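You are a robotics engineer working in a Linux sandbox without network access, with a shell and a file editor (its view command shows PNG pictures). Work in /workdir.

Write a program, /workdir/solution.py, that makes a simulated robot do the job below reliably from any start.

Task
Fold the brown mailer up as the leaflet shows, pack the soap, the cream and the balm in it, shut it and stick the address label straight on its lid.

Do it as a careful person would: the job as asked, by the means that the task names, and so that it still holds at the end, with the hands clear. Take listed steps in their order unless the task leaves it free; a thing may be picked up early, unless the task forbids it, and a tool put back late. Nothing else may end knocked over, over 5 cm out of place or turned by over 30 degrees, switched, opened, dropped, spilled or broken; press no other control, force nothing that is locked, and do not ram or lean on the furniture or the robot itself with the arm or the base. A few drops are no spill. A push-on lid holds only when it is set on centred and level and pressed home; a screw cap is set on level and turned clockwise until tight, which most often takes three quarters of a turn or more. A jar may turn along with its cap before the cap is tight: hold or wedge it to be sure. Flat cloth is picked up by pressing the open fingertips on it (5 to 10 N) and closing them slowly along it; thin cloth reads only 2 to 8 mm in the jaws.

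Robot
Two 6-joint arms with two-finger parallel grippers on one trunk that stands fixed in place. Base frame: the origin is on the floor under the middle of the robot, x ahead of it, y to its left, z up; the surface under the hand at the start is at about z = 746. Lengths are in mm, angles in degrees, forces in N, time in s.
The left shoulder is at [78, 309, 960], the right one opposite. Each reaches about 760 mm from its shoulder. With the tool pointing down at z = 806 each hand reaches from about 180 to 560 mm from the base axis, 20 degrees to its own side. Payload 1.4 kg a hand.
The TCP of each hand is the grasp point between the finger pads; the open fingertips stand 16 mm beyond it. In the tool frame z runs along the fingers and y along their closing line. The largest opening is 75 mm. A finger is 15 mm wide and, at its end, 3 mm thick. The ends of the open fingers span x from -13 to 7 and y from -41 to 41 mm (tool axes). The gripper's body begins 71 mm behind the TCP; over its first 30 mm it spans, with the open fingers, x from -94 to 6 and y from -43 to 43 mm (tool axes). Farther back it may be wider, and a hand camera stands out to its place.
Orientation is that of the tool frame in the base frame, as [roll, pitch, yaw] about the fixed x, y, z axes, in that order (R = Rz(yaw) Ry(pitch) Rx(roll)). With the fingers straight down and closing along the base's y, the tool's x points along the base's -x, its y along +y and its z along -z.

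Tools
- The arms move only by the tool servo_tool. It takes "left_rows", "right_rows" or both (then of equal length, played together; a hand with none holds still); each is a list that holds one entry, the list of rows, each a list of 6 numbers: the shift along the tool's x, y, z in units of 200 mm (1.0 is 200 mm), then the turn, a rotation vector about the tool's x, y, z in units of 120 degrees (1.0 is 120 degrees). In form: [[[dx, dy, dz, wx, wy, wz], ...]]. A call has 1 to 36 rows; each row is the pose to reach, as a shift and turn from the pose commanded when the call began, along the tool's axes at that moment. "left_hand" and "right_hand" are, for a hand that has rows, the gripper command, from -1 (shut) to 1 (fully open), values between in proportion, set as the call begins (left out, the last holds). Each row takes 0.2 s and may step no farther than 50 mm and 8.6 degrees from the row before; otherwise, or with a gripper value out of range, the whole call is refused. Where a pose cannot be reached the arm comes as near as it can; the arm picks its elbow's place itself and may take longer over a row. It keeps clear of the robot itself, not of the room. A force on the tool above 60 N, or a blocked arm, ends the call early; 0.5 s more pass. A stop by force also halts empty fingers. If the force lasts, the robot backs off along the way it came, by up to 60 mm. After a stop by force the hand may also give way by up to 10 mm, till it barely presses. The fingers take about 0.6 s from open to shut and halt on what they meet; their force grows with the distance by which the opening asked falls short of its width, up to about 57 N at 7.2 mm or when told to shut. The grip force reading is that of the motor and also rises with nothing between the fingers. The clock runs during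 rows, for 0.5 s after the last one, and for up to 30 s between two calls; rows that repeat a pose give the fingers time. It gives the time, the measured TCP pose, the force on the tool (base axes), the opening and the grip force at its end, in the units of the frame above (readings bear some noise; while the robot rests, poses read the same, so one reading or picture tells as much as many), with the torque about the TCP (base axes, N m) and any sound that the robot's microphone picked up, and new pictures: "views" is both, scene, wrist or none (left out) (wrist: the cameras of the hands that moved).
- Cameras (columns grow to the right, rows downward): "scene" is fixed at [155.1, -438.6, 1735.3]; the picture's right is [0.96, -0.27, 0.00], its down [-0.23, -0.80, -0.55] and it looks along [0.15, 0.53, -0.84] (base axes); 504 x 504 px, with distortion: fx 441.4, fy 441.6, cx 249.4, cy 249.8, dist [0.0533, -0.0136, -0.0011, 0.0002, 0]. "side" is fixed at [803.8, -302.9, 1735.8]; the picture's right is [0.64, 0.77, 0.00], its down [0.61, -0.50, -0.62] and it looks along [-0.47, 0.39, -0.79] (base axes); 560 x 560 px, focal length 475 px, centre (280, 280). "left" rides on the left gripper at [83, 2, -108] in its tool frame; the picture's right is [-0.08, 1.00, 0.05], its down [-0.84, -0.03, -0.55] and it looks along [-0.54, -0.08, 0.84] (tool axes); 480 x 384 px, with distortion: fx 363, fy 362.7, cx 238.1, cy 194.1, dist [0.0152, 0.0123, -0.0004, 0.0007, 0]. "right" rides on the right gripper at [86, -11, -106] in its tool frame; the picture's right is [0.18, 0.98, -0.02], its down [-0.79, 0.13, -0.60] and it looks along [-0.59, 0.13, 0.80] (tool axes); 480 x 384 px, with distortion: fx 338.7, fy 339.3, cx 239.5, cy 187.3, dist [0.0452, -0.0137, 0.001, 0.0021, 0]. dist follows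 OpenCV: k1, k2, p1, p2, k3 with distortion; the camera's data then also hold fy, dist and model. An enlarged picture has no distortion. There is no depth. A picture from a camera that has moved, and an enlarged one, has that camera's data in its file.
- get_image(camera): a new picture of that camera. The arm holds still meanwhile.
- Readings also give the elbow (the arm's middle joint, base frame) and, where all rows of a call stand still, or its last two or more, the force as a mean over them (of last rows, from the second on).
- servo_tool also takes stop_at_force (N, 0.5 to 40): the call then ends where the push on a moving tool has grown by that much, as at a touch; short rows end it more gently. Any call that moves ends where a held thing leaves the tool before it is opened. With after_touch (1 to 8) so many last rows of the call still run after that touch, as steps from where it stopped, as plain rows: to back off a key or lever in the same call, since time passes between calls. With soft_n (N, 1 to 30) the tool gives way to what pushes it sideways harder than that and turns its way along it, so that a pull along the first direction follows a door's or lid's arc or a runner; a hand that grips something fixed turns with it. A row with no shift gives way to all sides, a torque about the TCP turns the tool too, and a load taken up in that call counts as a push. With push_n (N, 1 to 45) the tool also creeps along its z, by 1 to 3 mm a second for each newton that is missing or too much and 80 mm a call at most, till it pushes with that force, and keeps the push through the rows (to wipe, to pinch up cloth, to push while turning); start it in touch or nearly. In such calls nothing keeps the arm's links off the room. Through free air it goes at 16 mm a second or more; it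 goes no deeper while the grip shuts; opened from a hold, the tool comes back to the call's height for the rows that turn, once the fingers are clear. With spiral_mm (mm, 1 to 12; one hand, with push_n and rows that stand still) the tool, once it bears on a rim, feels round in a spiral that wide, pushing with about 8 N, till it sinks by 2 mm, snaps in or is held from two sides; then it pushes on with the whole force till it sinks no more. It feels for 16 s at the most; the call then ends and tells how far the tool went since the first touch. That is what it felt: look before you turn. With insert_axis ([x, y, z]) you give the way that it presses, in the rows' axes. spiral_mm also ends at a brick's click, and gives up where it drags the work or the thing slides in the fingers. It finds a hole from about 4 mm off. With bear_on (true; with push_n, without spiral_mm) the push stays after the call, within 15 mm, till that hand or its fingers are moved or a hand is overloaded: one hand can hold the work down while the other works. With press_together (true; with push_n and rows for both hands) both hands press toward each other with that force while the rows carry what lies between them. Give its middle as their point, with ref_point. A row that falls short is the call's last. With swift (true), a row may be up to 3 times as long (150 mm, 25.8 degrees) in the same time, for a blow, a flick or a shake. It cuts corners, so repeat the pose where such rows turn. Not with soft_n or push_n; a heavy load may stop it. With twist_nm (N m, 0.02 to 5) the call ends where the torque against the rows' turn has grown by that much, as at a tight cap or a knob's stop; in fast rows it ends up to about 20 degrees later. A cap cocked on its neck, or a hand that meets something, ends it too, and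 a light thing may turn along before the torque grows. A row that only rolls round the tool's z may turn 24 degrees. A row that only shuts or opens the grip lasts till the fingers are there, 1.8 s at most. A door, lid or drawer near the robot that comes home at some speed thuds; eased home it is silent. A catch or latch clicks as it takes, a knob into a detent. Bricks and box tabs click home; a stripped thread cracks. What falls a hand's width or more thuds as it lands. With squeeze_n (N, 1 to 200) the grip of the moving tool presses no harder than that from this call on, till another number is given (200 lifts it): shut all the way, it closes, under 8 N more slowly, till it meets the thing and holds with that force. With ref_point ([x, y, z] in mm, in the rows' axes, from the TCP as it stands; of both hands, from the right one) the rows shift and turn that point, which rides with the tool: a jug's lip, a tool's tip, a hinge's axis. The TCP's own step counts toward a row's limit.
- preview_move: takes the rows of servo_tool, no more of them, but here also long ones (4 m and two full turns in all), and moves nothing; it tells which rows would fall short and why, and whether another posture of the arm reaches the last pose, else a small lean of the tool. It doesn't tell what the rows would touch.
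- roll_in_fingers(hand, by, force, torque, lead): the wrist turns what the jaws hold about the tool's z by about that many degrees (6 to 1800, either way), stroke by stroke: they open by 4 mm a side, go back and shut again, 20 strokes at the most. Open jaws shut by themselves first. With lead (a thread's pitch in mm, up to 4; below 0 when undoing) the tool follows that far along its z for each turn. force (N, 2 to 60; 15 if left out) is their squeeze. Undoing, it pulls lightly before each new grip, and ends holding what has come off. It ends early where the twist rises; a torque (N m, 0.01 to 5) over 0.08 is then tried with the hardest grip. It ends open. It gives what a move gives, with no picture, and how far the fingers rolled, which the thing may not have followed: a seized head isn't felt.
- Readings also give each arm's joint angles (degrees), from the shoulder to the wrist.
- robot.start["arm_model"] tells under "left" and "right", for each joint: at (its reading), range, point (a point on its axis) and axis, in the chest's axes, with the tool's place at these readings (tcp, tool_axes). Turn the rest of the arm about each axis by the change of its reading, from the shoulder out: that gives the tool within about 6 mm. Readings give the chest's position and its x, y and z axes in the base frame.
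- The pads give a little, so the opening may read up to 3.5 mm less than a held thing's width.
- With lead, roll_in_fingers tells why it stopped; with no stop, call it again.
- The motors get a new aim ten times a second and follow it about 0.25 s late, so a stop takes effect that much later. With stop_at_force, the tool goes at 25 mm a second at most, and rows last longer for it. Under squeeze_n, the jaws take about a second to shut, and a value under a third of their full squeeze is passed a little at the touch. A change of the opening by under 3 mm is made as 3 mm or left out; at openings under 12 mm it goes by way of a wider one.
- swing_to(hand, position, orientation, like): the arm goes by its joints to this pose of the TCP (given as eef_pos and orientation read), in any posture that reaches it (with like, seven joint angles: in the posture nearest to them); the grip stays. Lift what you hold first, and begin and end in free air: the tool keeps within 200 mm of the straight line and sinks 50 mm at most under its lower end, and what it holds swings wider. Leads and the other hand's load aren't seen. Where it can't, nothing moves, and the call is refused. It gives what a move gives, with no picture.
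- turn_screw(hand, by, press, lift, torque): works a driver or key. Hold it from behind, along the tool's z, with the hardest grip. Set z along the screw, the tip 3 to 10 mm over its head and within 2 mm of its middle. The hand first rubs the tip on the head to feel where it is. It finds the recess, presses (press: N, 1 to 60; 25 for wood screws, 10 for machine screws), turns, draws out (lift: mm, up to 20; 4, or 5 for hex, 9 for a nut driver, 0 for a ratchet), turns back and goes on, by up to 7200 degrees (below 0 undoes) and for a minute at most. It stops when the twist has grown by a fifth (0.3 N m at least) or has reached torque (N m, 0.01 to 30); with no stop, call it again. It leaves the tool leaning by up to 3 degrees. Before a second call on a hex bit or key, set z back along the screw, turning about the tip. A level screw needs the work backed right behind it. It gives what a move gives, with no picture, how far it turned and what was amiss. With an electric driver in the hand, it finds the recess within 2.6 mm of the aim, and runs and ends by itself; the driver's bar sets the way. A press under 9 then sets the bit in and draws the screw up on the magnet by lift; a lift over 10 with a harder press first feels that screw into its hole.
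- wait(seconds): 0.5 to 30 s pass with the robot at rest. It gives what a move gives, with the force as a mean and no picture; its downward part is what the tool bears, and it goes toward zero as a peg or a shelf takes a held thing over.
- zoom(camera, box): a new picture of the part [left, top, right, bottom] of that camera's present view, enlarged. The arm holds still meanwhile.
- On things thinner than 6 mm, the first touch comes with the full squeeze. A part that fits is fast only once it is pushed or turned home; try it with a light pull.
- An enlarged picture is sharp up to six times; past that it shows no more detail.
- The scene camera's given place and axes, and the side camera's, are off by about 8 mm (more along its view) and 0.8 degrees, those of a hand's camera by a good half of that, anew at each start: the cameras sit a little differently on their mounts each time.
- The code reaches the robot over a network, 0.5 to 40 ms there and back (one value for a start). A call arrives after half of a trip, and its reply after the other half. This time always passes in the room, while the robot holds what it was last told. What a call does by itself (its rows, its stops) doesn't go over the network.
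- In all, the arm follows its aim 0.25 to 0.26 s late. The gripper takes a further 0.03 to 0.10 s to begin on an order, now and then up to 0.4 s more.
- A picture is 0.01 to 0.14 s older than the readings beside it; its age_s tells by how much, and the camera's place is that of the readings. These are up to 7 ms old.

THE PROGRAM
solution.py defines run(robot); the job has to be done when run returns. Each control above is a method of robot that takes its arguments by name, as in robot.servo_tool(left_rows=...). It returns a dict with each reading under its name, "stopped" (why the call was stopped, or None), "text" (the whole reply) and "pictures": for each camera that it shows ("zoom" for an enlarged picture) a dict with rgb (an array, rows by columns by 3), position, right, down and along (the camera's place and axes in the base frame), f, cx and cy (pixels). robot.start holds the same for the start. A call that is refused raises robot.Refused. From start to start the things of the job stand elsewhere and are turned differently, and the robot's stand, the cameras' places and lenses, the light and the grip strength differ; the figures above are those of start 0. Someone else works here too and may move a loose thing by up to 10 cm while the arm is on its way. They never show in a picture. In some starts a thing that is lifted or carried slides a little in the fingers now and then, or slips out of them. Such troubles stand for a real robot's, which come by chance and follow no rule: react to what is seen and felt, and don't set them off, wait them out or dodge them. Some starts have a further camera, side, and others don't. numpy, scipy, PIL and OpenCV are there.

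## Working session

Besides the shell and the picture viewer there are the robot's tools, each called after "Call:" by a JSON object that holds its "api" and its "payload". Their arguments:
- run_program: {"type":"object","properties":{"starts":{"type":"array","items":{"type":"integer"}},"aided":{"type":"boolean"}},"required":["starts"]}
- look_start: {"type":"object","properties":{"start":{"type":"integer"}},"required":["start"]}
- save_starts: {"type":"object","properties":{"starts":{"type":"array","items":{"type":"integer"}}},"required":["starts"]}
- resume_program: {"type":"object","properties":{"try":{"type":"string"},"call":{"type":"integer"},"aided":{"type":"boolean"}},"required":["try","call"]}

Start 0 reads:
clock: 0.0
left_eef_pos: [286.4, 446.6, 961.3]
left_orientation: [179.8, -0.1, -179.9]
left_contact_force: [-0.3, 0.1, 0.2]
left_torque: [0.01, 0.01, 0.01]
left_grip_width: 75.1
left_grip_force: 0.0
left_joint angles: [-28.3, 7.9, 0.0, 100.4, 71.7, 90.2, -28.3]
left_elbow: [109.9, 327.0, 1222.0]
right_eef_pos: [315.7, -348.3, 956.9]
right_orientation: [-179.3, -0.3, 179.7]
right_contact_force: [0.5, 0.0, -0.3]
right_torque: [-0.02, -0.01, 0.01]
right_grip_width: 75.1
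right_grip_force: 0.0
right_joint angles: [-8.8, 7.3, 0.0, 102.2, 70.7, 90.7, -8.5]
right_elbow: [112.9, -307.9, 1222.0]
chest position: [0.1, 0.1, 959.8]
chest axes: [[1.0, -0.0002, 0.0], [0.0002, 1.0, 0.0], [0.0, 0.0, 1.0]]
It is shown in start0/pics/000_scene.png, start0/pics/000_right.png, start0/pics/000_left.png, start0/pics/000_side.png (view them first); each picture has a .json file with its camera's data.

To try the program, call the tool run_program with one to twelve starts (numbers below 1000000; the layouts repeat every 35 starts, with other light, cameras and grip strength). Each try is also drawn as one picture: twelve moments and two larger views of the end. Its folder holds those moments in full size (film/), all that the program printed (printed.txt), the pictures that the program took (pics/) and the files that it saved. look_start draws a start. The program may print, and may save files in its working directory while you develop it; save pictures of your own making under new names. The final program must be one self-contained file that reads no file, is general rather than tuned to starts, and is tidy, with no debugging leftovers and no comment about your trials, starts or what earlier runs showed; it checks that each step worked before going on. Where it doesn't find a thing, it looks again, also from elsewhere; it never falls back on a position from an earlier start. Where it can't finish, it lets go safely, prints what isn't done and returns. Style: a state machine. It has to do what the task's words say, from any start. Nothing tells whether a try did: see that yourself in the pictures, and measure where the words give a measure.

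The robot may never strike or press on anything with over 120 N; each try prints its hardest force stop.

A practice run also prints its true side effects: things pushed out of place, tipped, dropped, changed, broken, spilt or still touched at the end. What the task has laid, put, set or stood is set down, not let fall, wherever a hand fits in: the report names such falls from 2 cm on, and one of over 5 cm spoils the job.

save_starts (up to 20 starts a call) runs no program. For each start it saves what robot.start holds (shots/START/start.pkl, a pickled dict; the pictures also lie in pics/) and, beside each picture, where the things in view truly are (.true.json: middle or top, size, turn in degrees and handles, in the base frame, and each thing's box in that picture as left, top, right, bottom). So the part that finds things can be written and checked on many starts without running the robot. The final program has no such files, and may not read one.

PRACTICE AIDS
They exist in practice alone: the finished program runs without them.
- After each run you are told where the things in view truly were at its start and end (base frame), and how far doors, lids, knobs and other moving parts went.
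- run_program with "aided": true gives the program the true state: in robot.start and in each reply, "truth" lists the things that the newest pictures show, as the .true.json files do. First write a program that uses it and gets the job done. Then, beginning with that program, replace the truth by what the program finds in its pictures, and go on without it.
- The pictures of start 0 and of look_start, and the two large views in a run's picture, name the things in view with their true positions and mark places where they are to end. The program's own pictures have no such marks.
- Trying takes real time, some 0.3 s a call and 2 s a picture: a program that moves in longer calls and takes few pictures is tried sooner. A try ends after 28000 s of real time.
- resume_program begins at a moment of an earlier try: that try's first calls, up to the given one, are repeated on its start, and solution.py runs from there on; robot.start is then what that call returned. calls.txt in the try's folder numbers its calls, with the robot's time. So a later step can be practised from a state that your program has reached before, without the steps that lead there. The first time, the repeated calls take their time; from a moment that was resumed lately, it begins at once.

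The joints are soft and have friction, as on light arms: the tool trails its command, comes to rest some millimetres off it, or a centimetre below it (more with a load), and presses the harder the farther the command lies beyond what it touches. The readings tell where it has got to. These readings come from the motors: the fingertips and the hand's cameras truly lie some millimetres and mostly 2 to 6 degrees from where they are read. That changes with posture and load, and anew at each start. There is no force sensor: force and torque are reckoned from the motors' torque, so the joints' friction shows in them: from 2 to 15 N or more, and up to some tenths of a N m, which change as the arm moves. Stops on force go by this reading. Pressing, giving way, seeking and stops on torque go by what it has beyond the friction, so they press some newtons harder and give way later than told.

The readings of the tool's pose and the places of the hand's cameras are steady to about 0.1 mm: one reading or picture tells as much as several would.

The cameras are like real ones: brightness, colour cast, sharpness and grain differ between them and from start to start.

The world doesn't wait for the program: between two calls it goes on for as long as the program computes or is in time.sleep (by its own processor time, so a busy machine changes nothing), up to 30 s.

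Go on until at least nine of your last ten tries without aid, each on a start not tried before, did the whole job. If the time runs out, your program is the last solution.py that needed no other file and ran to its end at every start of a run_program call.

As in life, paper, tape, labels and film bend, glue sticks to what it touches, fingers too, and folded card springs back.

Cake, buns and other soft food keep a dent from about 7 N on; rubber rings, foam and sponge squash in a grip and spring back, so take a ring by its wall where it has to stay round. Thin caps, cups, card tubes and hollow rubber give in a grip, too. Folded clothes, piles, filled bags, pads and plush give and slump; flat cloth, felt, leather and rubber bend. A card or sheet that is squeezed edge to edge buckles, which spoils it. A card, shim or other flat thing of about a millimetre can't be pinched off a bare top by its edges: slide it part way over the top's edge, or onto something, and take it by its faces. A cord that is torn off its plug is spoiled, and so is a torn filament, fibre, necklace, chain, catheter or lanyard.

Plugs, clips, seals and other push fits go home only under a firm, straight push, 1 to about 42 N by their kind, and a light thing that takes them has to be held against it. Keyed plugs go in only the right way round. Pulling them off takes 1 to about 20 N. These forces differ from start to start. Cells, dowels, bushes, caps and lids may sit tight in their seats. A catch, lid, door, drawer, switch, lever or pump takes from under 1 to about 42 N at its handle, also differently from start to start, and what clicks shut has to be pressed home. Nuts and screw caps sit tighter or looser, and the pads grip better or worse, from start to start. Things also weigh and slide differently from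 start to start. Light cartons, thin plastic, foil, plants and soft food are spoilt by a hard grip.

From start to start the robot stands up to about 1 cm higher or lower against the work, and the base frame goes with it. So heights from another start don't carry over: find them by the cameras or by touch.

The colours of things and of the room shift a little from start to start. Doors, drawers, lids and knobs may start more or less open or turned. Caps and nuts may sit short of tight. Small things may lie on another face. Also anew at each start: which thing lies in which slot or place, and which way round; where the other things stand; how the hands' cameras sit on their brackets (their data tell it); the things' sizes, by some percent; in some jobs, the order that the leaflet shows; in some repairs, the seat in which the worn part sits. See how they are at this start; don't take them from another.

```bash
cd /workdir; ls -laR . | head -50; for f in start0/pics/*.json; do echo $f; cat $f; echo; done; nproc; free -g; python3 -V
```

```text
.:
total 16
drwxr-xr-x  4 agent agent 4096 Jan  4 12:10 .
drwxr-xr-x 22 root  root  4096 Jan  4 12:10 ..
drwxr-xr-x  2 agent agent 4096 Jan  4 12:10 pics
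drwxr-xr-x  3 agent agent 4096 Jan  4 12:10 start0

./pics:
total 8
drwxr-xr-x 2 agent agent 4096 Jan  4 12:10 .
drwxr-xr-x 4 agent agent 4096 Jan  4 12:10 ..

./start0:
total 12
drwxr-xr-x 3 agent agent 4096 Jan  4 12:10 .
drwxr-xr-x 4 agent agent 4096 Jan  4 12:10 ..
drwxr-xr-x 2 agent agent 4096 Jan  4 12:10 pics

./start0/pics:
total 1308
drwxr-xr-x 2 agent agent   4096 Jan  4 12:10 .
drwxr-xr-x 3 agent agent   4096 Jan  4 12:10 ..
-rw-r--r-- 1 agent agent    275 Jan  1  1970 000_left.json
-rw-r--r-- 1 agent agent 237520 Jan  1  1970 000_left.png
-rw-r--r-- 1 agent agent    273 Jan  1  1970 000_right.json
-rw-r--r-- 1 agent agent 231697 Jan  1  1970 000_right.png
-rw-r--r-- 1 agent agent    272 Jan  1  1970 000_scene.json
-rw-r--r-- 1 agent agent 362561 Jan  1  1970 000_scene.png
-rw-r--r-- 1 agent agent    196 Jan  1  1970 000_side.json
-rw-r--r-- 1 agent agent 476686 Jan  1  1970 000_side.png
start0/pics/000_left.json
{"position": [204.0, 445.7, 1067.5], "right": [0.0722, 0.9962, -0.0481], "down": [0.8382, -0.0345, 0.5442], "along": [0.5405, -0.0796, -0.8376], "f": 363.0, "cx": 238.1, "cy": 194.1, "fy": 362.7, "dist": [0.0152, 0.0123, -0.0004, 0.0007, 0], "model": "radial", "age_s": 0.03}
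start0/pics/000_right.json
{"position": [231.4, -357.4, 1062.5], "right": [-0.1783, 0.9839, 0.0096], "down": [0.7902, 0.1374, 0.5973], "along": [0.5864, 0.1141, -0.802], "f": 338.7, "cx": 239.5, "cy": 187.3, "fy": 339.3, "dist": [0.0452, -0.0137, 0.001, 0.0021, 0], "model": "radial", "age_s": 0.039}
start0/pics/000_scene.json
{"position": [155.1, -438.6, 1735.3], "right": [0.9629, -0.27, 0.0], "down": [-0.2255, -0.8042, -0.55], "along": [0.1485, 0.5295, -0.8352], "f": 441.4, "cx": 249.4, "cy": 249.8, "fy": 441.6, "dist": [0.0533, -0.0136, -0.0011, 0.0002, 0], "model": "radial", "age_s": 0.014}
start0/pics/000_side.json
{"position": [803.8, -302.9, 1735.8], "right": [0.6392, 0.7691, 0.0], "down": [0.6054, -0.5032, -0.6167], "along": [-0.4743, 0.3942, -0.7872], "f": 474.7, "cx": 280.0, "cy": 280.0, "age_s": 0.014}
2
               total        used        free      shared  buff/cache   available
Mem:               3           0           3           0           0           3
Swap:              0           0           0
Python 3.13.15
```

View /workdir/start0/pics/000_scene.png

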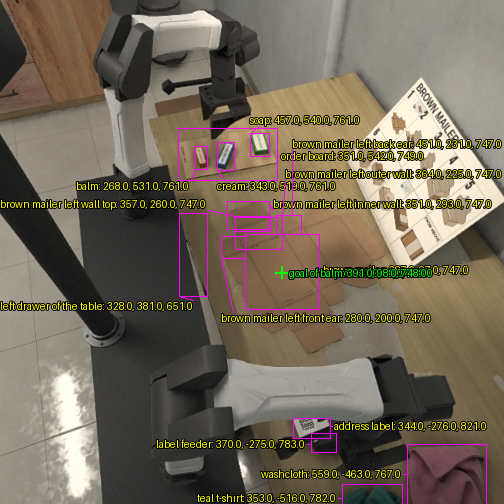

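View /workdir/start0/pics/000_side.png

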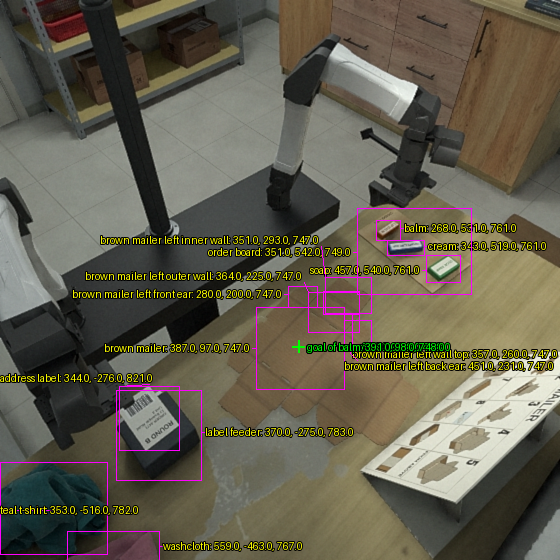

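View /workdir/start0/pics/000_left.png

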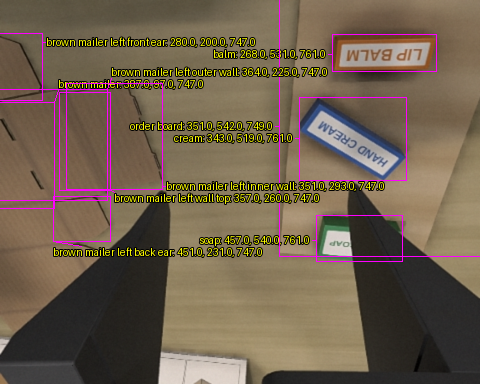

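View /workdir/start0/pics/000_right.png

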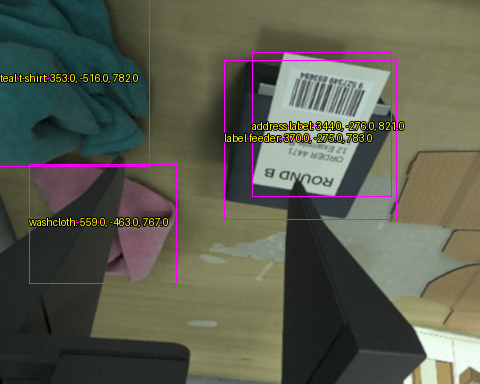

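Call:
{"api": "save_starts", "payload": {"starts": [0,1,2,3,4,5,6,7,8,9,10,11,12,13,14,15,16,17,18,19]}}

```text
shots/0: start.pkl, pics/000_scene.true.json, pics/000_right.true.json, pics/000_left.true.json, pics/000_side.true.json
shots/1: start.pkl, pics/000_scene.true.json, pics/000_right.true.json, pics/000_left.true.json, pics/000_side.true.json
shots/2: start.pkl, pics/000_scene.true.json, pics/000_right.true.json, pics/000_left.true.json, pics/000_side.true.json
shots/3: start.pkl, pics/000_scene.true.json, pics/000_right.true.json, pics/000_left.true.json, pics/000_side.true.json
shots/4: start.pkl, pics/000_scene.true.json, pics/000_right.true.json, pics/000_left.true.json, pics/000_side.true.json
shots/5: start.pkl, pics/000_scene.true.json, pics/000_right.true.json, pics/000_left.true.json, pics/000_side.true.json
shots/6: start.pkl, pics/000_scene.true.json, pics/000_right.true.json, pics/000_left.true.json, pics/000_side.true.json
shots/7: start.pkl, pics/000_scene.true.json, pics/000_right.true.json, pics/000_left.true.json, pics/000_side.true.json
shots/8: start.pkl, pics/000_scene.true.json, pics/000_right.true.json, pics/000_left.true.json, pics/000_side.true.json
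shots/9: start.pkl, pics/000_scene.true.json, pics/000_right.true.json, pics/000_left.true.json, pics/000_side.true.json
shots/10: start.pkl, pics/000_scene.true.json, pics/000_right.true.json, pics/000_left.true.json, pics/000_side.true.json
shots/11: start.pkl, pics/000_scene.true.json, pics/000_right.true.json, pics/000_left.true.json, pics/000_side.true.json
shots/12: start.pkl, pics/000_scene.true.json, pics/000_right.true.json, pics/000_left.true.json, pics/000_side.true.json
shots/13: start.pkl, pics/000_scene.true.json, pics/000_right.true.json, pics/000_left.true.json, pics/000_side.true.json
shots/14: start.pkl, pics/000_scene.true.json, pics/000_right.true.json, pics/000_left.true.json, pics/000_side.true.json
shots/15: start.pkl, pics/000_scene.true.json, pics/000_right.true.json, pics/000_left.true.json, pics/000_side.true.json
shots/16: start.pkl, pics/000_scene.true.json, pics/000_right.true.json, pics/000_left.true.json, pics/000_side.true.json
shots/17: start.pkl, pics/000_scene.true.json, pics/000_right.true.json, pics/000_left.true.json, pics/000_side.true.json
shots/18: start.pkl, pics/000_scene.true.json, pics/000_right.true.json, pics/000_left.true.json, pics/000_side.true.json
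shots/19: start.pkl, pics/000_scene.true.json, pics/000_right.true.json, pics/000_left.true.json, pics/000_side.true.json
```

Call:
{"api": "save_starts", "payload": {"starts": [20,21,22,23,24,25,26,27,28,29,30,31,32,33,34]}}

```text
shots/20: start.pkl, pics/000_scene.true.json, pics/000_right.true.json, pics/000_left.true.json, pics/000_side.true.json
shots/21: start.pkl, pics/000_scene.true.json, pics/000_right.true.json, pics/000_left.true.json, pics/000_side.true.json
shots/22: start.pkl, pics/000_scene.true.json, pics/000_right.true.json, pics/000_left.true.json, pics/000_side.true.json
shots/23: start.pkl, pics/000_scene.true.json, pics/000_right.true.json, pics/000_left.true.json, pics/000_side.true.json
shots/24: start.pkl, pics/000_scene.true.json, pics/000_right.true.json, pics/000_left.true.json, pics/000_side.true.json
shots/25: start.pkl, pics/000_scene.true.json, pics/000_right.true.json, pics/000_left.true.json, pics/000_side.true.json
shots/26: start.pkl, pics/000_scene.true.json, pics/000_right.true.json, pics/000_left.true.json, pics/000_side.true.json
shots/27: start.pkl, pics/000_scene.true.json, pics/000_right.true.json, pics/000_left.true.json, pics/000_side.true.json
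shots/28: start.pkl, pics/000_scene.true.json, pics/000_right.true.json, pics/000_left.true.json, pics/000_side.true.json
shots/29: start.pkl, pics/000_scene.true.json, pics/000_right.true.json, pics/000_left.true.json, pics/000_side.true.json
shots/30: start.pkl, pics/000_scene.true.json, pics/000_right.true.json, pics/000_left.true.json, pics/000_side.true.json
shots/31: start.pkl, pics/000_scene.true.json, pics/000_right.true.json, pics/000_left.true.json, pics/000_side.true.json
shots/32: start.pkl, pics/000_scene.true.json, pics/000_right.true.json, pics/000_left.true.json, pics/000_side.true.json
shots/33: start.pkl, pics/000_scene.true.json, pics/000_right.true.json, pics/000_left.true.json, pics/000_side.true.json
shots/34: start.pkl, pics/000_scene.true.json, pics/000_right.true.json, pics/000_left.true.json, pics/000_side.true.json
```

```bash
cd /workdir; ls shots/0 shots/0/pics; python3 -c "
import pickle,json
s=pickle.load(open('shots/0/start.pkl','rb'))
for k,v in s.items():
    if k=='pictures':
        for c,p in v.items(): print(c,{a:(b if a!='rgb' else b.shape) for a,b in p.items()})
    else: print(k,':',v)
for c in ['scene','side','left','right']:
    d=json.load(open(f'shots/0/pics/000_{c}.true.json'))
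    print(c)
    if isinstance(d,list):
        for x in d: print(x)
    else: print(json.dumps(d))
"
```

```text
shots/0:
pics
start.pkl

shots/0/pics:
000_left.json
000_left.png
000_left.true.json
000_right.json
000_right.png
000_right.true.json
000_scene.json
000_scene.png
000_scene.true.json
000_side.json
000_side.png
000_side.true.json
stopped : None
text : clock: 0.0
left_eef_pos: [286.4, 446.6, 961.3]
left_orientation: [179.8, -0.1, -179.9]
left_contact_force: [-0.3, 0.1, 0.2]
left_torque: [0.01, 0.01, 0.01]
left_grip_width: 75.1
left_grip_force: 0.0
left_joint angles: [-28.3, 7.9, 0.0, 100.4, 71.7, 90.2, -28.3]
left_elbow: [109.9, 327.0, 1222.0]
right_eef_pos: [315.7, -348.3, 956.9]
right_orientation: [-179.3, -0.3, 179.7]
right_contact_force: [0.5, 0.0, -0.3]
right_torque: [-0.02, -0.01, 0.01]
right_grip_width: 75.1
right_grip_force: 0.0
right_joint angles: [-8.8, 7.3, 0.0, 102.2, 70.7, 90.7, -8.5]
right_elbow: [112.9, -307.9, 1222.0]
chest position: [0.1, 0.1, 959.8]
chest axes: [[1.0, -0.0002, 0.0], [0.0002, 1.0, 0.0], [0.0, 0.0, 1.0]]
clock : 0.0
left_eef_pos : [286.4, 446.6, 961.3]
left_orientation : [179.8, -0.1, -179.9]
left_contact_force : [-0.3, 0.1, 0.2]
left_torque : [0.01, 0.01, 0.01]
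left_grip_width : 75.1
left_grip_force : 0.0
left_joint angles : [-28.3, 7.9, 0.0, 100.4, 71.7, 90.2, -28.3]
left_elbow : [109.9, 327.0, 1222.0]
right_eef_pos : [315.7, -348.3, 956.9]
right_orientation : [-179.3, -0.3, 179.7]
right_contact_force : [0.5, 0.0, -0.3]
right_torque : [-0.02, -0.01, 0.01]
right_grip_width : 75.1
right_grip_force : 0.0
right_joint angles : [-8.8, 7.3, 0.0, 102.2, 70.7, 90.7, -8.5]
right_elbow : [112.9, -307.9, 1222.0]
chest position : [0.1, 0.1, 959.8]
chest axes : [[1.0, -0.0002, 0.0], [0.0002, 1.0, 0.0], [0.0, 0.0, 1.0]]
scene {'position': array([ 155.1, -438.6, 1735.3]), 'right': array([ 0.9629, -0.27  ,  0.    ]), 'down': array([-0.2255, -0.8042, -0.55  ]), 'along': array([ 0.1485,  0.5295, -0.8352]), 'f': 441.4, 'cx': 249.4, 'cy': 249.8, 'fy': 441.6, 'dist': array([ 0.0533, -0.0136, -0.0011,  0.0002,  0.    ]), 'model': 'radial', 'age_s': 0.014, 'rgb': (504, 504, 3)}
right {'position': array([ 231.4, -357.4, 1062.5]), 'right': array([-0.1783,  0.9839,  0.0096]), 'down': array([0.7902, 0.1374, 0.5973]), 'along': array([ 0.5864,  0.1141, -0.802 ]), 'f': 338.7, 'cx': 239.5, 'cy': 187.3, 'fy': 339.3, 'dist': array([ 0.0452, -0.0137,  0.001 ,  0.0021,  0.    ]), 'model': 'radial', 'age_s': 0.039, 'rgb': (384, 480, 3)}
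left {'position': array([ 204. ,  445.7, 1067.5]), 'right': array([ 0.0722,  0.9962, -0.0481]), 'down': array([ 0.8382, -0.0345,  0.5442]), 'along': array([ 0.5405, -0.0796, -0.8376]), 'f': 363.0, 'cx': 238.1, 'cy': 194.1, 'fy': 362.7, 'dist': array([ 0.0152,  0.0123, -0.0004,  0.0007,  0.    ]), 'model': 'radial', 'age_s': 0.03, 'rgb': (384, 480, 3)}
side {'position': array([ 803.8, -302.9, 1735.8]), 'right': array([0.6392, 0.7691, 0.    ]), 'down': array([ 0.6054, -0.5032, -0.6167]), 'along': array([-0.4743,  0.3942, -0.7872]), 'f': 474.7, 'cx': 280.0, 'cy': 280.0, 'age_s': 0.014, 'rgb': (560, 560, 3)}
arm_model : {'left': {'at': [-28.34, 7.89, 0.0, 100.4, 71.71, 90.25, -28.27], 'range': [[-148.0, 173.0], [-88.0, 118.0], [0.0, 0.0], [2.0, 175.0], [-88.0, 88.0], [2.0, 178.0], [-118.0, 118.0]], 'point': [[60.0, 300.0, -40.9], [77.6, 309.5, 0.0], [77.6, 309.5, 0.0], [109.5, 326.7, 261.5], [330.8, 446.1, 241.6], [365.6, 464.8, 167.6], [330.7, 446.2, 132.3]], 'axis': [[0.0, 0.0, -1.0], [-0.4748, 0.8801, 0.0], [0.0, 0.0, 0.0], [-0.4748, 0.8801, 0.0], [-0.4748, 0.8801, 0.0], [0.8801, 0.4748, 0.0001], [0.002, -0.0039, 1.0]], 'slides': [False, False, False, False, False, False, False], 'tcp': [286.5, 446.7, 1.4], 'tool_axes': [[-1.0, -0.0013, 0.002], [-0.0013, 1.0, 0.0039], [-0.002, 0.0039, -1.0]]}, 'right': {'at': [-8.79, 7.29, 0.0, 102.15, 70.74, 90.7, -8.54], 'range': [[-148.0, 173.0], [-88.0, 118.0], [0.0, 0.0], [2.0, 175.0], [-88.0, 88.0], [2.0, 178.0], [-118.0, 118.0]], 'point': [[60.0, -300.0, -40.9], [79.8, -303.0, 0.0], [79.8, -303.0, 0.0], [112.9, -308.2, 261.9], [360.9, -346.5, 236.9], [399.7, -352.5, 162.8], [360.5, -346.9, 127.6]], 'axis': [[0.0, 0.0, 1.0], [0.1528, 0.9883, 0.0], [0.0, 0.0, 0.0], [0.1528, 0.9883, 0.0], [0.1528, 0.9883, 0.0], [-0.9882, 0.1528, 0.0033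], [-0.0051, -0.0116, -0.9999]], 'slides': [False, False, False, False, False, False, False], 'tcp': [315.9, -348.2, -3.2], 'tool_axes': [[-1.0, 0.0045, 0.005], [0.0044, 0.9999, -0.0116], [-0.0051, -0.0116, -0.9999]]}}
scene
{"time_s": 0.0, "things": [{"name": "brown mailer", "centre": [387.0, 97.0, 747.0], "size": [196.0, 113.0, 3.0], "yaw": -80.0, "tilt": 0, "foot_top_z": [745.0, 748.0], "box": [245, 234, 319, 309]}, {"name": "soap", "centre": [457.0, 540.0, 761.0], "size": [77.0, 45.0, 19.0], "yaw": -94.0, "tilt": 0, "foot_top_z": [752.0, 770.0], "box": [250, 133, 269, 156]}, {"name": "brown mailer inside", "top": [391.0, 98.0, 748.0], "size": [152.0, 86.0], "yaw": -80.0}, {"name": "cream", "centre": [343.0, 519.0, 761.0], "size": [94.0, 29.0, 18.0], "yaw": -121.0, "tilt": 0, "foot_top_z": [752.0, 770.0], "box": [217, 142, 234, 170]}, {"name": "balm", "centre": [268.0, 531.0, 761.0], "size": [71.0, 22.0, 19.0], "yaw": -90.0, "tilt": 0, "foot_top_z": [752.0, 771.0], "box": [195, 146, 207, 169]}, {"name": "address label", "centre": [344.0, -276.0, 821.0], "size": [76.0, 114.0, 0.0], "yaw": -88.0, "tilt": 0, "foot_top_z": [820.0, 821.0], "box": [293, 418, 330, 438]}, {"name": "label feeder", "centre": [370.0, -275.0, 783.0], "size": [120.0, 118.0, 75.0], "yaw": -88.0, "tilt": 0, "foot_top_z": [745.0, 820.0], "box": [311, 433, 336, 452]}, {"name": "teal t-shirt", "centre": [353.0, -516.0, 782.0], "corners": [[454.0, -455.0, 751.0], [265.0, -476.0, 749.0], [253.0, -593.0, 751.0], [379.0, -592.0, 753.0]], "top_z": 870.0, "own_corners": [[357.0, -595.0, 747.0], [341.0, -522.0, 747.0], [442.0, -460.0, 747.0], [274.0, -575.0, 747.0]], "lies_open": 0.19, "neck": [360.0, -431.0, 750.0], "box": [342, 484, 402, 507]}, {"name": "order board", "centre": [351.0, 542.0, 749.0], "size":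 [157.0, 281.0, 6.0], "yaw": -92.0, "tilt": 0, "foot_top_z": [745.0, 752.0], "box": [178, 128, 277, 180]}, {"name": "brown mailer left inner wall", "centre": [351.0, 293.0, 747.0], "handles": [[347.0, 316.0, 747.0]], "moves": "turns", "axis": [0.98, 0.18, 0.0], "pivot": [357.0, 263.0, 747.0], "now": 0.0, "shut_open": [90.0, 0.0], "box": [227, 201, 269, 229]}, {"name": "brown mailer left wall top", "centre": [357.0, 260.0, 747.0], "moves": "turns", "axis": [0.98, 0.18, 0.0], "pivot": [358.0, 256.0, 747.0], "now": 0.0, "shut_open": [90.0, 0.0], "box": [235, 216, 270, 231]}, {"name": "brown mailer left outer wall", "centre": [364.0, 225.0, 747.0], "moves": "turns", "axis": [0.98, 0.18, 0.0], "pivot": [369.0, 194.0, 747.0], "now": -0.0, "shut_open": [90.0, 0.0], "box": [235, 217, 282, 249]}, {"name": "left drawer of the table", "centre": [328.0, 381.0, 651.0], "handles": [[137.0, 368.0, 661.0]], "moves": "slides", "axis": [-1.0, -0.07, 0.0], "now": 40.7, "shut_open": [0.0, 310.0], "box": [179, 213, 207, 296]}, {"name": "brown mailer left front ear", "centre": [280.0, 200.0, 747.0], "handles": [[281.0, 220.0, 747.0]], "moves": "turns", "axis": [0.98, 0.18, 0.0], "pivot": [283.0, 175.0, 747.0], "now": -0.0, "shut_open": [90.0, 0.0], "box": [221, 236, 245, 258]}, {"name": "washcloth", "centre": [559.0, -463.0, 767.0], "corners": [[630.0, -410.0, 762.0], [507.0, -385.0, 757.0], [470.0, -539.0, 748.0], [580.0, -530.0, 762.0]], "top_z": 807.0, "own_corners": [[551.0, -512.0, 748.0], [616.0, -420.0, 748.0], [523.0, -445.0, 785.0], [470.0, -539.0, 748.0]], "lies_open": 0.28, "box": [407, 444, 486, 509]}, {"name": "brown mailer left back ear", "centre": [451.0, 231.0, 747.0], "handles": [[443.0, 249.0, 747.0]], "moves": "turns", "axis": [0.98, 0.18, 0.0], "pivot": [457.0, 207.0, 747.0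], "now": 0.0, "shut_open": [90.0, 0.0], "box": [276, 215, 301, 234]}]}
side
{"time_s": 0.0, "things": [{"name": "brown mailer", "centre": [387.0, 97.0, 747.0], "size": [196.0, 113.0, 3.0], "yaw": -80.0, "tilt": 0, "foot_top_z": [745.0, 748.0], "box": [256, 307, 344, 389]}, {"name": "soap", "centre": [457.0, 540.0, 761.0], "size": [77.0, 45.0, 19.0], "yaw": -94.0, "tilt": 0, "foot_top_z": [752.0, 770.0], "box": [426, 255, 460, 282]}, {"name": "brown mailer inside", "top": [391.0, 98.0, 748.0], "size": [152.0, 86.0], "yaw": -80.0}, {"name": "cream", "centre": [343.0, 519.0, 761.0], "size": [94.0, 29.0, 18.0], "yaw": -121.0, "tilt": 0, "foot_top_z": [752.0, 770.0], "box": [387, 240, 424, 255]}, {"name": "balm", "centre": [268.0, 531.0, 761.0], "size": [71.0, 22.0, 19.0], "yaw": -90.0, "tilt": 0, "foot_top_z": [752.0, 771.0], "box": [376, 220, 400, 240]}, {"name": "address label", "centre": [344.0, -276.0, 821.0], "size": [76.0, 114.0, 0.0], "yaw": -88.0, "tilt": 0, "foot_top_z": [820.0, 821.0], "box": [119, 386, 179, 450]}, {"name": "label feeder", "centre": [370.0, -275.0, 783.0], "size": [120.0, 118.0, 75.0], "yaw": -88.0, "tilt": 0, "foot_top_z": [745.0, 820.0], "box": [116, 390, 201, 480]}, {"name": "teal t-shirt", "centre": [353.0, -516.0, 782.0], "corners": [[454.0, -455.0, 751.0], [265.0, -476.0, 749.0], [253.0, -593.0, 751.0], [379.0, -592.0, 753.0]], "top_z": 870.0, "own_corners": [[357.0, -595.0, 747.0], [341.0, -522.0, 747.0], [442.0, -460.0, 747.0], [274.0, -575.0, 747.0]], "lies_open": 0.19, "neck": [360.0, -431.0, 750.0], "box": [0, 462, 107, 554]}, {"name": "order board", "centre": [351.0, 542.0, 749.0], "size": [157.0, 281.0, 6.0], "yaw": -92.0, "tilt": 0, "foot_top_z": [745.0, 752.0], "box": [357, 208, 471, 294]}, {"name": "brown mailer left inner wall", "centre":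 [351.0, 293.0, 747.0], "handles": [[347.0, 316.0, 747.0]], "moves": "turns", "axis": [0.98, 0.18, 0.0], "pivot": [357.0, 263.0, 747.0], "now": 0.0, "shut_open": [90.0, 0.0], "box": [325, 277, 371, 313]}, {"name": "brown mailer left wall top", "centre": [357.0, 260.0, 747.0], "moves": "turns", "axis": [0.98, 0.18, 0.0], "pivot": [358.0, 256.0, 747.0], "now": 0.0, "shut_open": [90.0, 0.0], "box": [323, 291, 359, 314]}, {"name": "brown mailer left outer wall", "centre": [364.0, 225.0, 747.0], "moves": "turns", "axis": [0.98, 0.18, 0.0], "pivot": [369.0, 194.0, 747.0], "now": -0.0, "shut_open": [90.0, 0.0], "box": [308, 292, 359, 332]}, {"name": "left drawer of the table", "centre": [328.0, 381.0, 651.0], "handles": [[137.0, 368.0, 661.0]], "moves": "slides", "axis": [-1.0, -0.07, 0.0], "now": 40.7, "shut_open": [0.0, 310.0]}, {"name": "brown mailer left front ear", "centre": [280.0, 200.0, 747.0], "handles": [[281.0, 220.0, 747.0]], "moves": "turns", "axis": [0.98, 0.18, 0.0], "pivot": [283.0, 175.0, 747.0], "now": -0.0, "shut_open": [90.0, 0.0], "box": [288, 286, 317, 307]}, {"name": "washcloth", "centre": [559.0, -463.0, 767.0], "corners": [[630.0, -410.0, 762.0], [507.0, -385.0, 757.0], [470.0, -539.0, 748.0], [580.0, -530.0, 762.0]], "top_z": 807.0, "own_corners": [[551.0, -512.0, 748.0], [616.0, -420.0, 748.0], [523.0, -445.0, 785.0], [470.0, -539.0, 748.0]], "lies_open": 0.28, "box": [67, 531, 159, 560]}, {"name": "brown mailer left back ear", "centre": [451.0, 231.0, 747.0], "handles": [[443.0, 249.0, 747.0]], "moves": "turns", "axis": [0.98, 0.18, 0.0], "pivot": [457.0, 207.0, 747.0], "now": 0.0, "shut_open": [90.0, 0.0], "box": [344, 320, 371, 346]}]}
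left
{"time_s": 0.0, "things": [{"name": "brown mailer", "centre": [387.0, 97.0, 747.0], "size": [196.0, 113.0, 3.0], "yaw": -80.0, "tilt": 0, "foot_top_z": [745.0, 748.0], "box": [-7, 102, 54, 208]}, {"name": "soap", "centre": [457.0, 540.0, 761.0], "size": [77.0, 45.0, 19.0], "yaw": -94.0, "tilt": 0, "foot_top_z": [752.0, 770.0], "box": [316, 215, 402, 261]}, {"name": "brown mailer inside", "top": [391.0, 98.0, 748.0], "size": [152.0, 86.0], "yaw": -80.0}, {"name": "cream", "centre": [343.0, 519.0, 761.0], "size": [94.0, 29.0, 18.0], "yaw": -121.0, "tilt": 0, "foot_top_z": [752.0, 770.0], "box": [299, 97, 406, 180]}, {"name": "balm", "centre": [268.0, 531.0, 761.0], "size": [71.0, 22.0, 19.0], "yaw": -90.0, "tilt": 0, "foot_top_z": [752.0, 771.0], "box": [332, 34, 436, 71]}, {"name": "address label", "centre": [344.0, -276.0, 821.0], "size": [76.0, 114.0, 0.0], "yaw": -88.0, "tilt": 0, "foot_top_z": [820.0, 821.0]}, {"name": "label feeder", "centre": [370.0, -275.0, 783.0], "size": [120.0, 118.0, 75.0], "yaw": -88.0, "tilt": 0, "foot_top_z": [745.0, 820.0]}, {"name": "teal t-shirt", "centre": [353.0, -516.0, 782.0], "corners": [[454.0, -455.0, 751.0], [265.0, -476.0, 749.0], [253.0, -593.0, 751.0], [379.0, -592.0, 753.0]], "top_z": 870.0, "own_corners": [[357.0, -595.0, 747.0], [341.0, -522.0, 747.0], [442.0, -460.0, 747.0], [274.0, -575.0, 747.0]], "lies_open": 0.19, "neck": [360.0, -431.0, 750.0]}, {"name": "order board", "centre": [351.0, 542.0, 749.0], "size": [157.0, 281.0, 6.0], "yaw": -92.0, "tilt": 0, "foot_top_z": [745.0, 752.0], "box": [279, -4, 486, 256]}, {"name": "brown mailer left inner wall", "centre": [351.0, 293.0, 747.0], "handles": [[347.0, 316.0, 747.0]], "moves": "turns", "axis": [0.98, 0.18, 0.0], "pivot": [357.0, 263.0, 747.0], "now": 0.0, "shut_open":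 [90.0, 0.0], "box": [66, 83, 162, 189]}, {"name": "brown mailer left wall top", "centre": [357.0, 260.0, 747.0], "moves": "turns", "axis": [0.98, 0.18, 0.0], "pivot": [358.0, 256.0, 747.0], "now": 0.0, "shut_open": [90.0, 0.0], "box": [59, 92, 110, 190]}, {"name": "brown mailer left outer wall", "centre": [364.0, 225.0, 747.0], "moves": "turns", "axis": [0.98, 0.18, 0.0], "pivot": [369.0, 194.0, 747.0], "now": -0.0, "shut_open": [90.0, 0.0], "box": [-1, 89, 107, 200]}, {"name": "left drawer of the table", "centre": [328.0, 381.0, 651.0], "handles": [[137.0, 368.0, 661.0]], "moves": "slides", "axis": [-1.0, -0.07, 0.0], "now": 40.7, "shut_open": [0.0, 310.0]}, {"name": "brown mailer left front ear", "centre": [280.0, 200.0, 747.0], "handles": [[281.0, 220.0, 747.0]], "moves": "turns", "axis": [0.98, 0.18, 0.0], "pivot": [283.0, 175.0, 747.0], "now": -0.0, "shut_open": [90.0, 0.0], "box": [-8, 33, 42, 100]}, {"name": "washcloth", "centre": [559.0, -463.0, 767.0], "corners": [[630.0, -410.0, 762.0], [507.0, -385.0, 757.0], [470.0, -539.0, 748.0], [580.0, -530.0, 762.0]], "top_z": 807.0, "own_corners": [[551.0, -512.0, 748.0], [616.0, -420.0, 748.0], [523.0, -445.0, 785.0], [470.0, -539.0, 748.0]], "lies_open": 0.28}, {"name": "brown mailer left back ear", "centre": [451.0, 231.0, 747.0], "handles": [[443.0, 249.0, 747.0]], "moves": "turns", "axis": [0.98, 0.18, 0.0], "pivot": [457.0, 207.0, 747.0], "now": 0.0, "shut_open": [90.0, 0.0], "box": [53, 196, 110, 241]}]}
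right
{"time_s": 0.0, "things": [{"name": "brown mailer", "centre": [387.0, 97.0, 747.0], "size": [196.0, 113.0, 3.0], "yaw": -80.0, "tilt": 0, "foot_top_z": [745.0, 748.0]}, {"name": "soap", "centre": [457.0, 540.0, 761.0], "size": [77.0, 45.0, 19.0], "yaw": -94.0, "tilt": 0, "foot_top_z": [752.0, 770.0]}, {"name": "brown mailer inside", "top": [391.0, 98.0, 748.0], "size": [152.0, 86.0], "yaw": -80.0}, {"name": "cream", "centre": [343.0, 519.0, 761.0], "size": [94.0, 29.0, 18.0], "yaw": -121.0, "tilt": 0, "foot_top_z": [752.0, 770.0]}, {"name": "balm", "centre": [268.0, 531.0, 761.0], "size": [71.0, 22.0, 19.0], "yaw": -90.0, "tilt": 0, "foot_top_z": [752.0, 771.0]}, {"name": "address label", "centre": [344.0, -276.0, 821.0], "size": [76.0, 114.0, 0.0], "yaw": -88.0, "tilt": 0, "foot_top_z": [820.0, 821.0], "box": [252, 52, 391, 196]}, {"name": "label feeder", "centre": [370.0, -275.0, 783.0], "size": [120.0, 118.0, 75.0], "yaw": -88.0, "tilt": 0, "foot_top_z": [745.0, 820.0], "box": [224, 60, 396, 219]}, {"name": "teal t-shirt", "centre": [353.0, -516.0, 782.0], "corners": [[454.0, -455.0, 751.0], [265.0, -476.0, 749.0], [253.0, -593.0, 751.0], [379.0, -592.0, 753.0]], "top_z": 870.0, "own_corners": [[357.0, -595.0, 747.0], [341.0, -522.0, 747.0], [442.0, -460.0, 747.0], [274.0, -575.0, 747.0]], "lies_open": 0.19, "neck": [360.0, -431.0, 750.0], "box": [-9, -12, 149, 166]}, {"name": "order board", "centre": [351.0, 542.0, 749.0], "size": [157.0, 281.0, 6.0], "yaw": -92.0, "tilt": 0, "foot_top_z": [745.0, 752.0]}, {"name": "brown mailer left inner wall", "centre": [351.0, 293.0, 747.0], "handles": [[347.0, 316.0, 747.0]], "moves": "turns", "axis": [0.98, 0.18, 0.0], "pivot": [357.0, 263.0, 747.0], "now": 0.0, "shut_open": [90.0, 0.0]}, {"name": "brown mailer left wall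 top", "centre": [357.0, 260.0, 747.0], "moves": "turns", "axis": [0.98, 0.18, 0.0], "pivot": [358.0, 256.0, 747.0], "now": 0.0, "shut_open": [90.0, 0.0]}, {"name": "brown mailer left outer wall", "centre": [364.0, 225.0, 747.0], "moves": "turns", "axis": [0.98, 0.18, 0.0], "pivot": [369.0, 194.0, 747.0], "now": -0.0, "shut_open": [90.0, 0.0]}, {"name": "left drawer of the table", "centre": [328.0, 381.0, 651.0], "handles": [[137.0, 368.0, 661.0]], "moves": "slides", "axis": [-1.0, -0.07, 0.0], "now": 40.7, "shut_open": [0.0, 310.0]}, {"name": "brown mailer left front ear", "centre": [280.0, 200.0, 747.0], "handles": [[281.0, 220.0, 747.0]], "moves": "turns", "axis": [0.98, 0.18, 0.0], "pivot": [283.0, 175.0, 747.0], "now": -0.0, "shut_open": [90.0, 0.0]}, {"name": "washcloth", "centre": [559.0, -463.0, 767.0], "corners": [[630.0, -410.0, 762.0], [507.0, -385.0, 757.0], [470.0, -539.0, 748.0], [580.0, -530.0, 762.0]], "top_z": 807.0, "own_corners": [[551.0, -512.0, 748.0], [616.0, -420.0, 748.0], [523.0, -445.0, 785.0], [470.0, -539.0, 748.0]], "lies_open": 0.28, "box": [29, 164, 176, 283]}, {"name": "brown mailer left back ear", "centre": [451.0, 231.0, 747.0], "handles": [[443.0, 249.0, 747.0]], "moves": "turns", "axis": [0.98, 0.18, 0.0], "pivot": [457.0, 207.0, 747.0], "now": 0.0, "shut_open": [90.0, 0.0]}]}
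```

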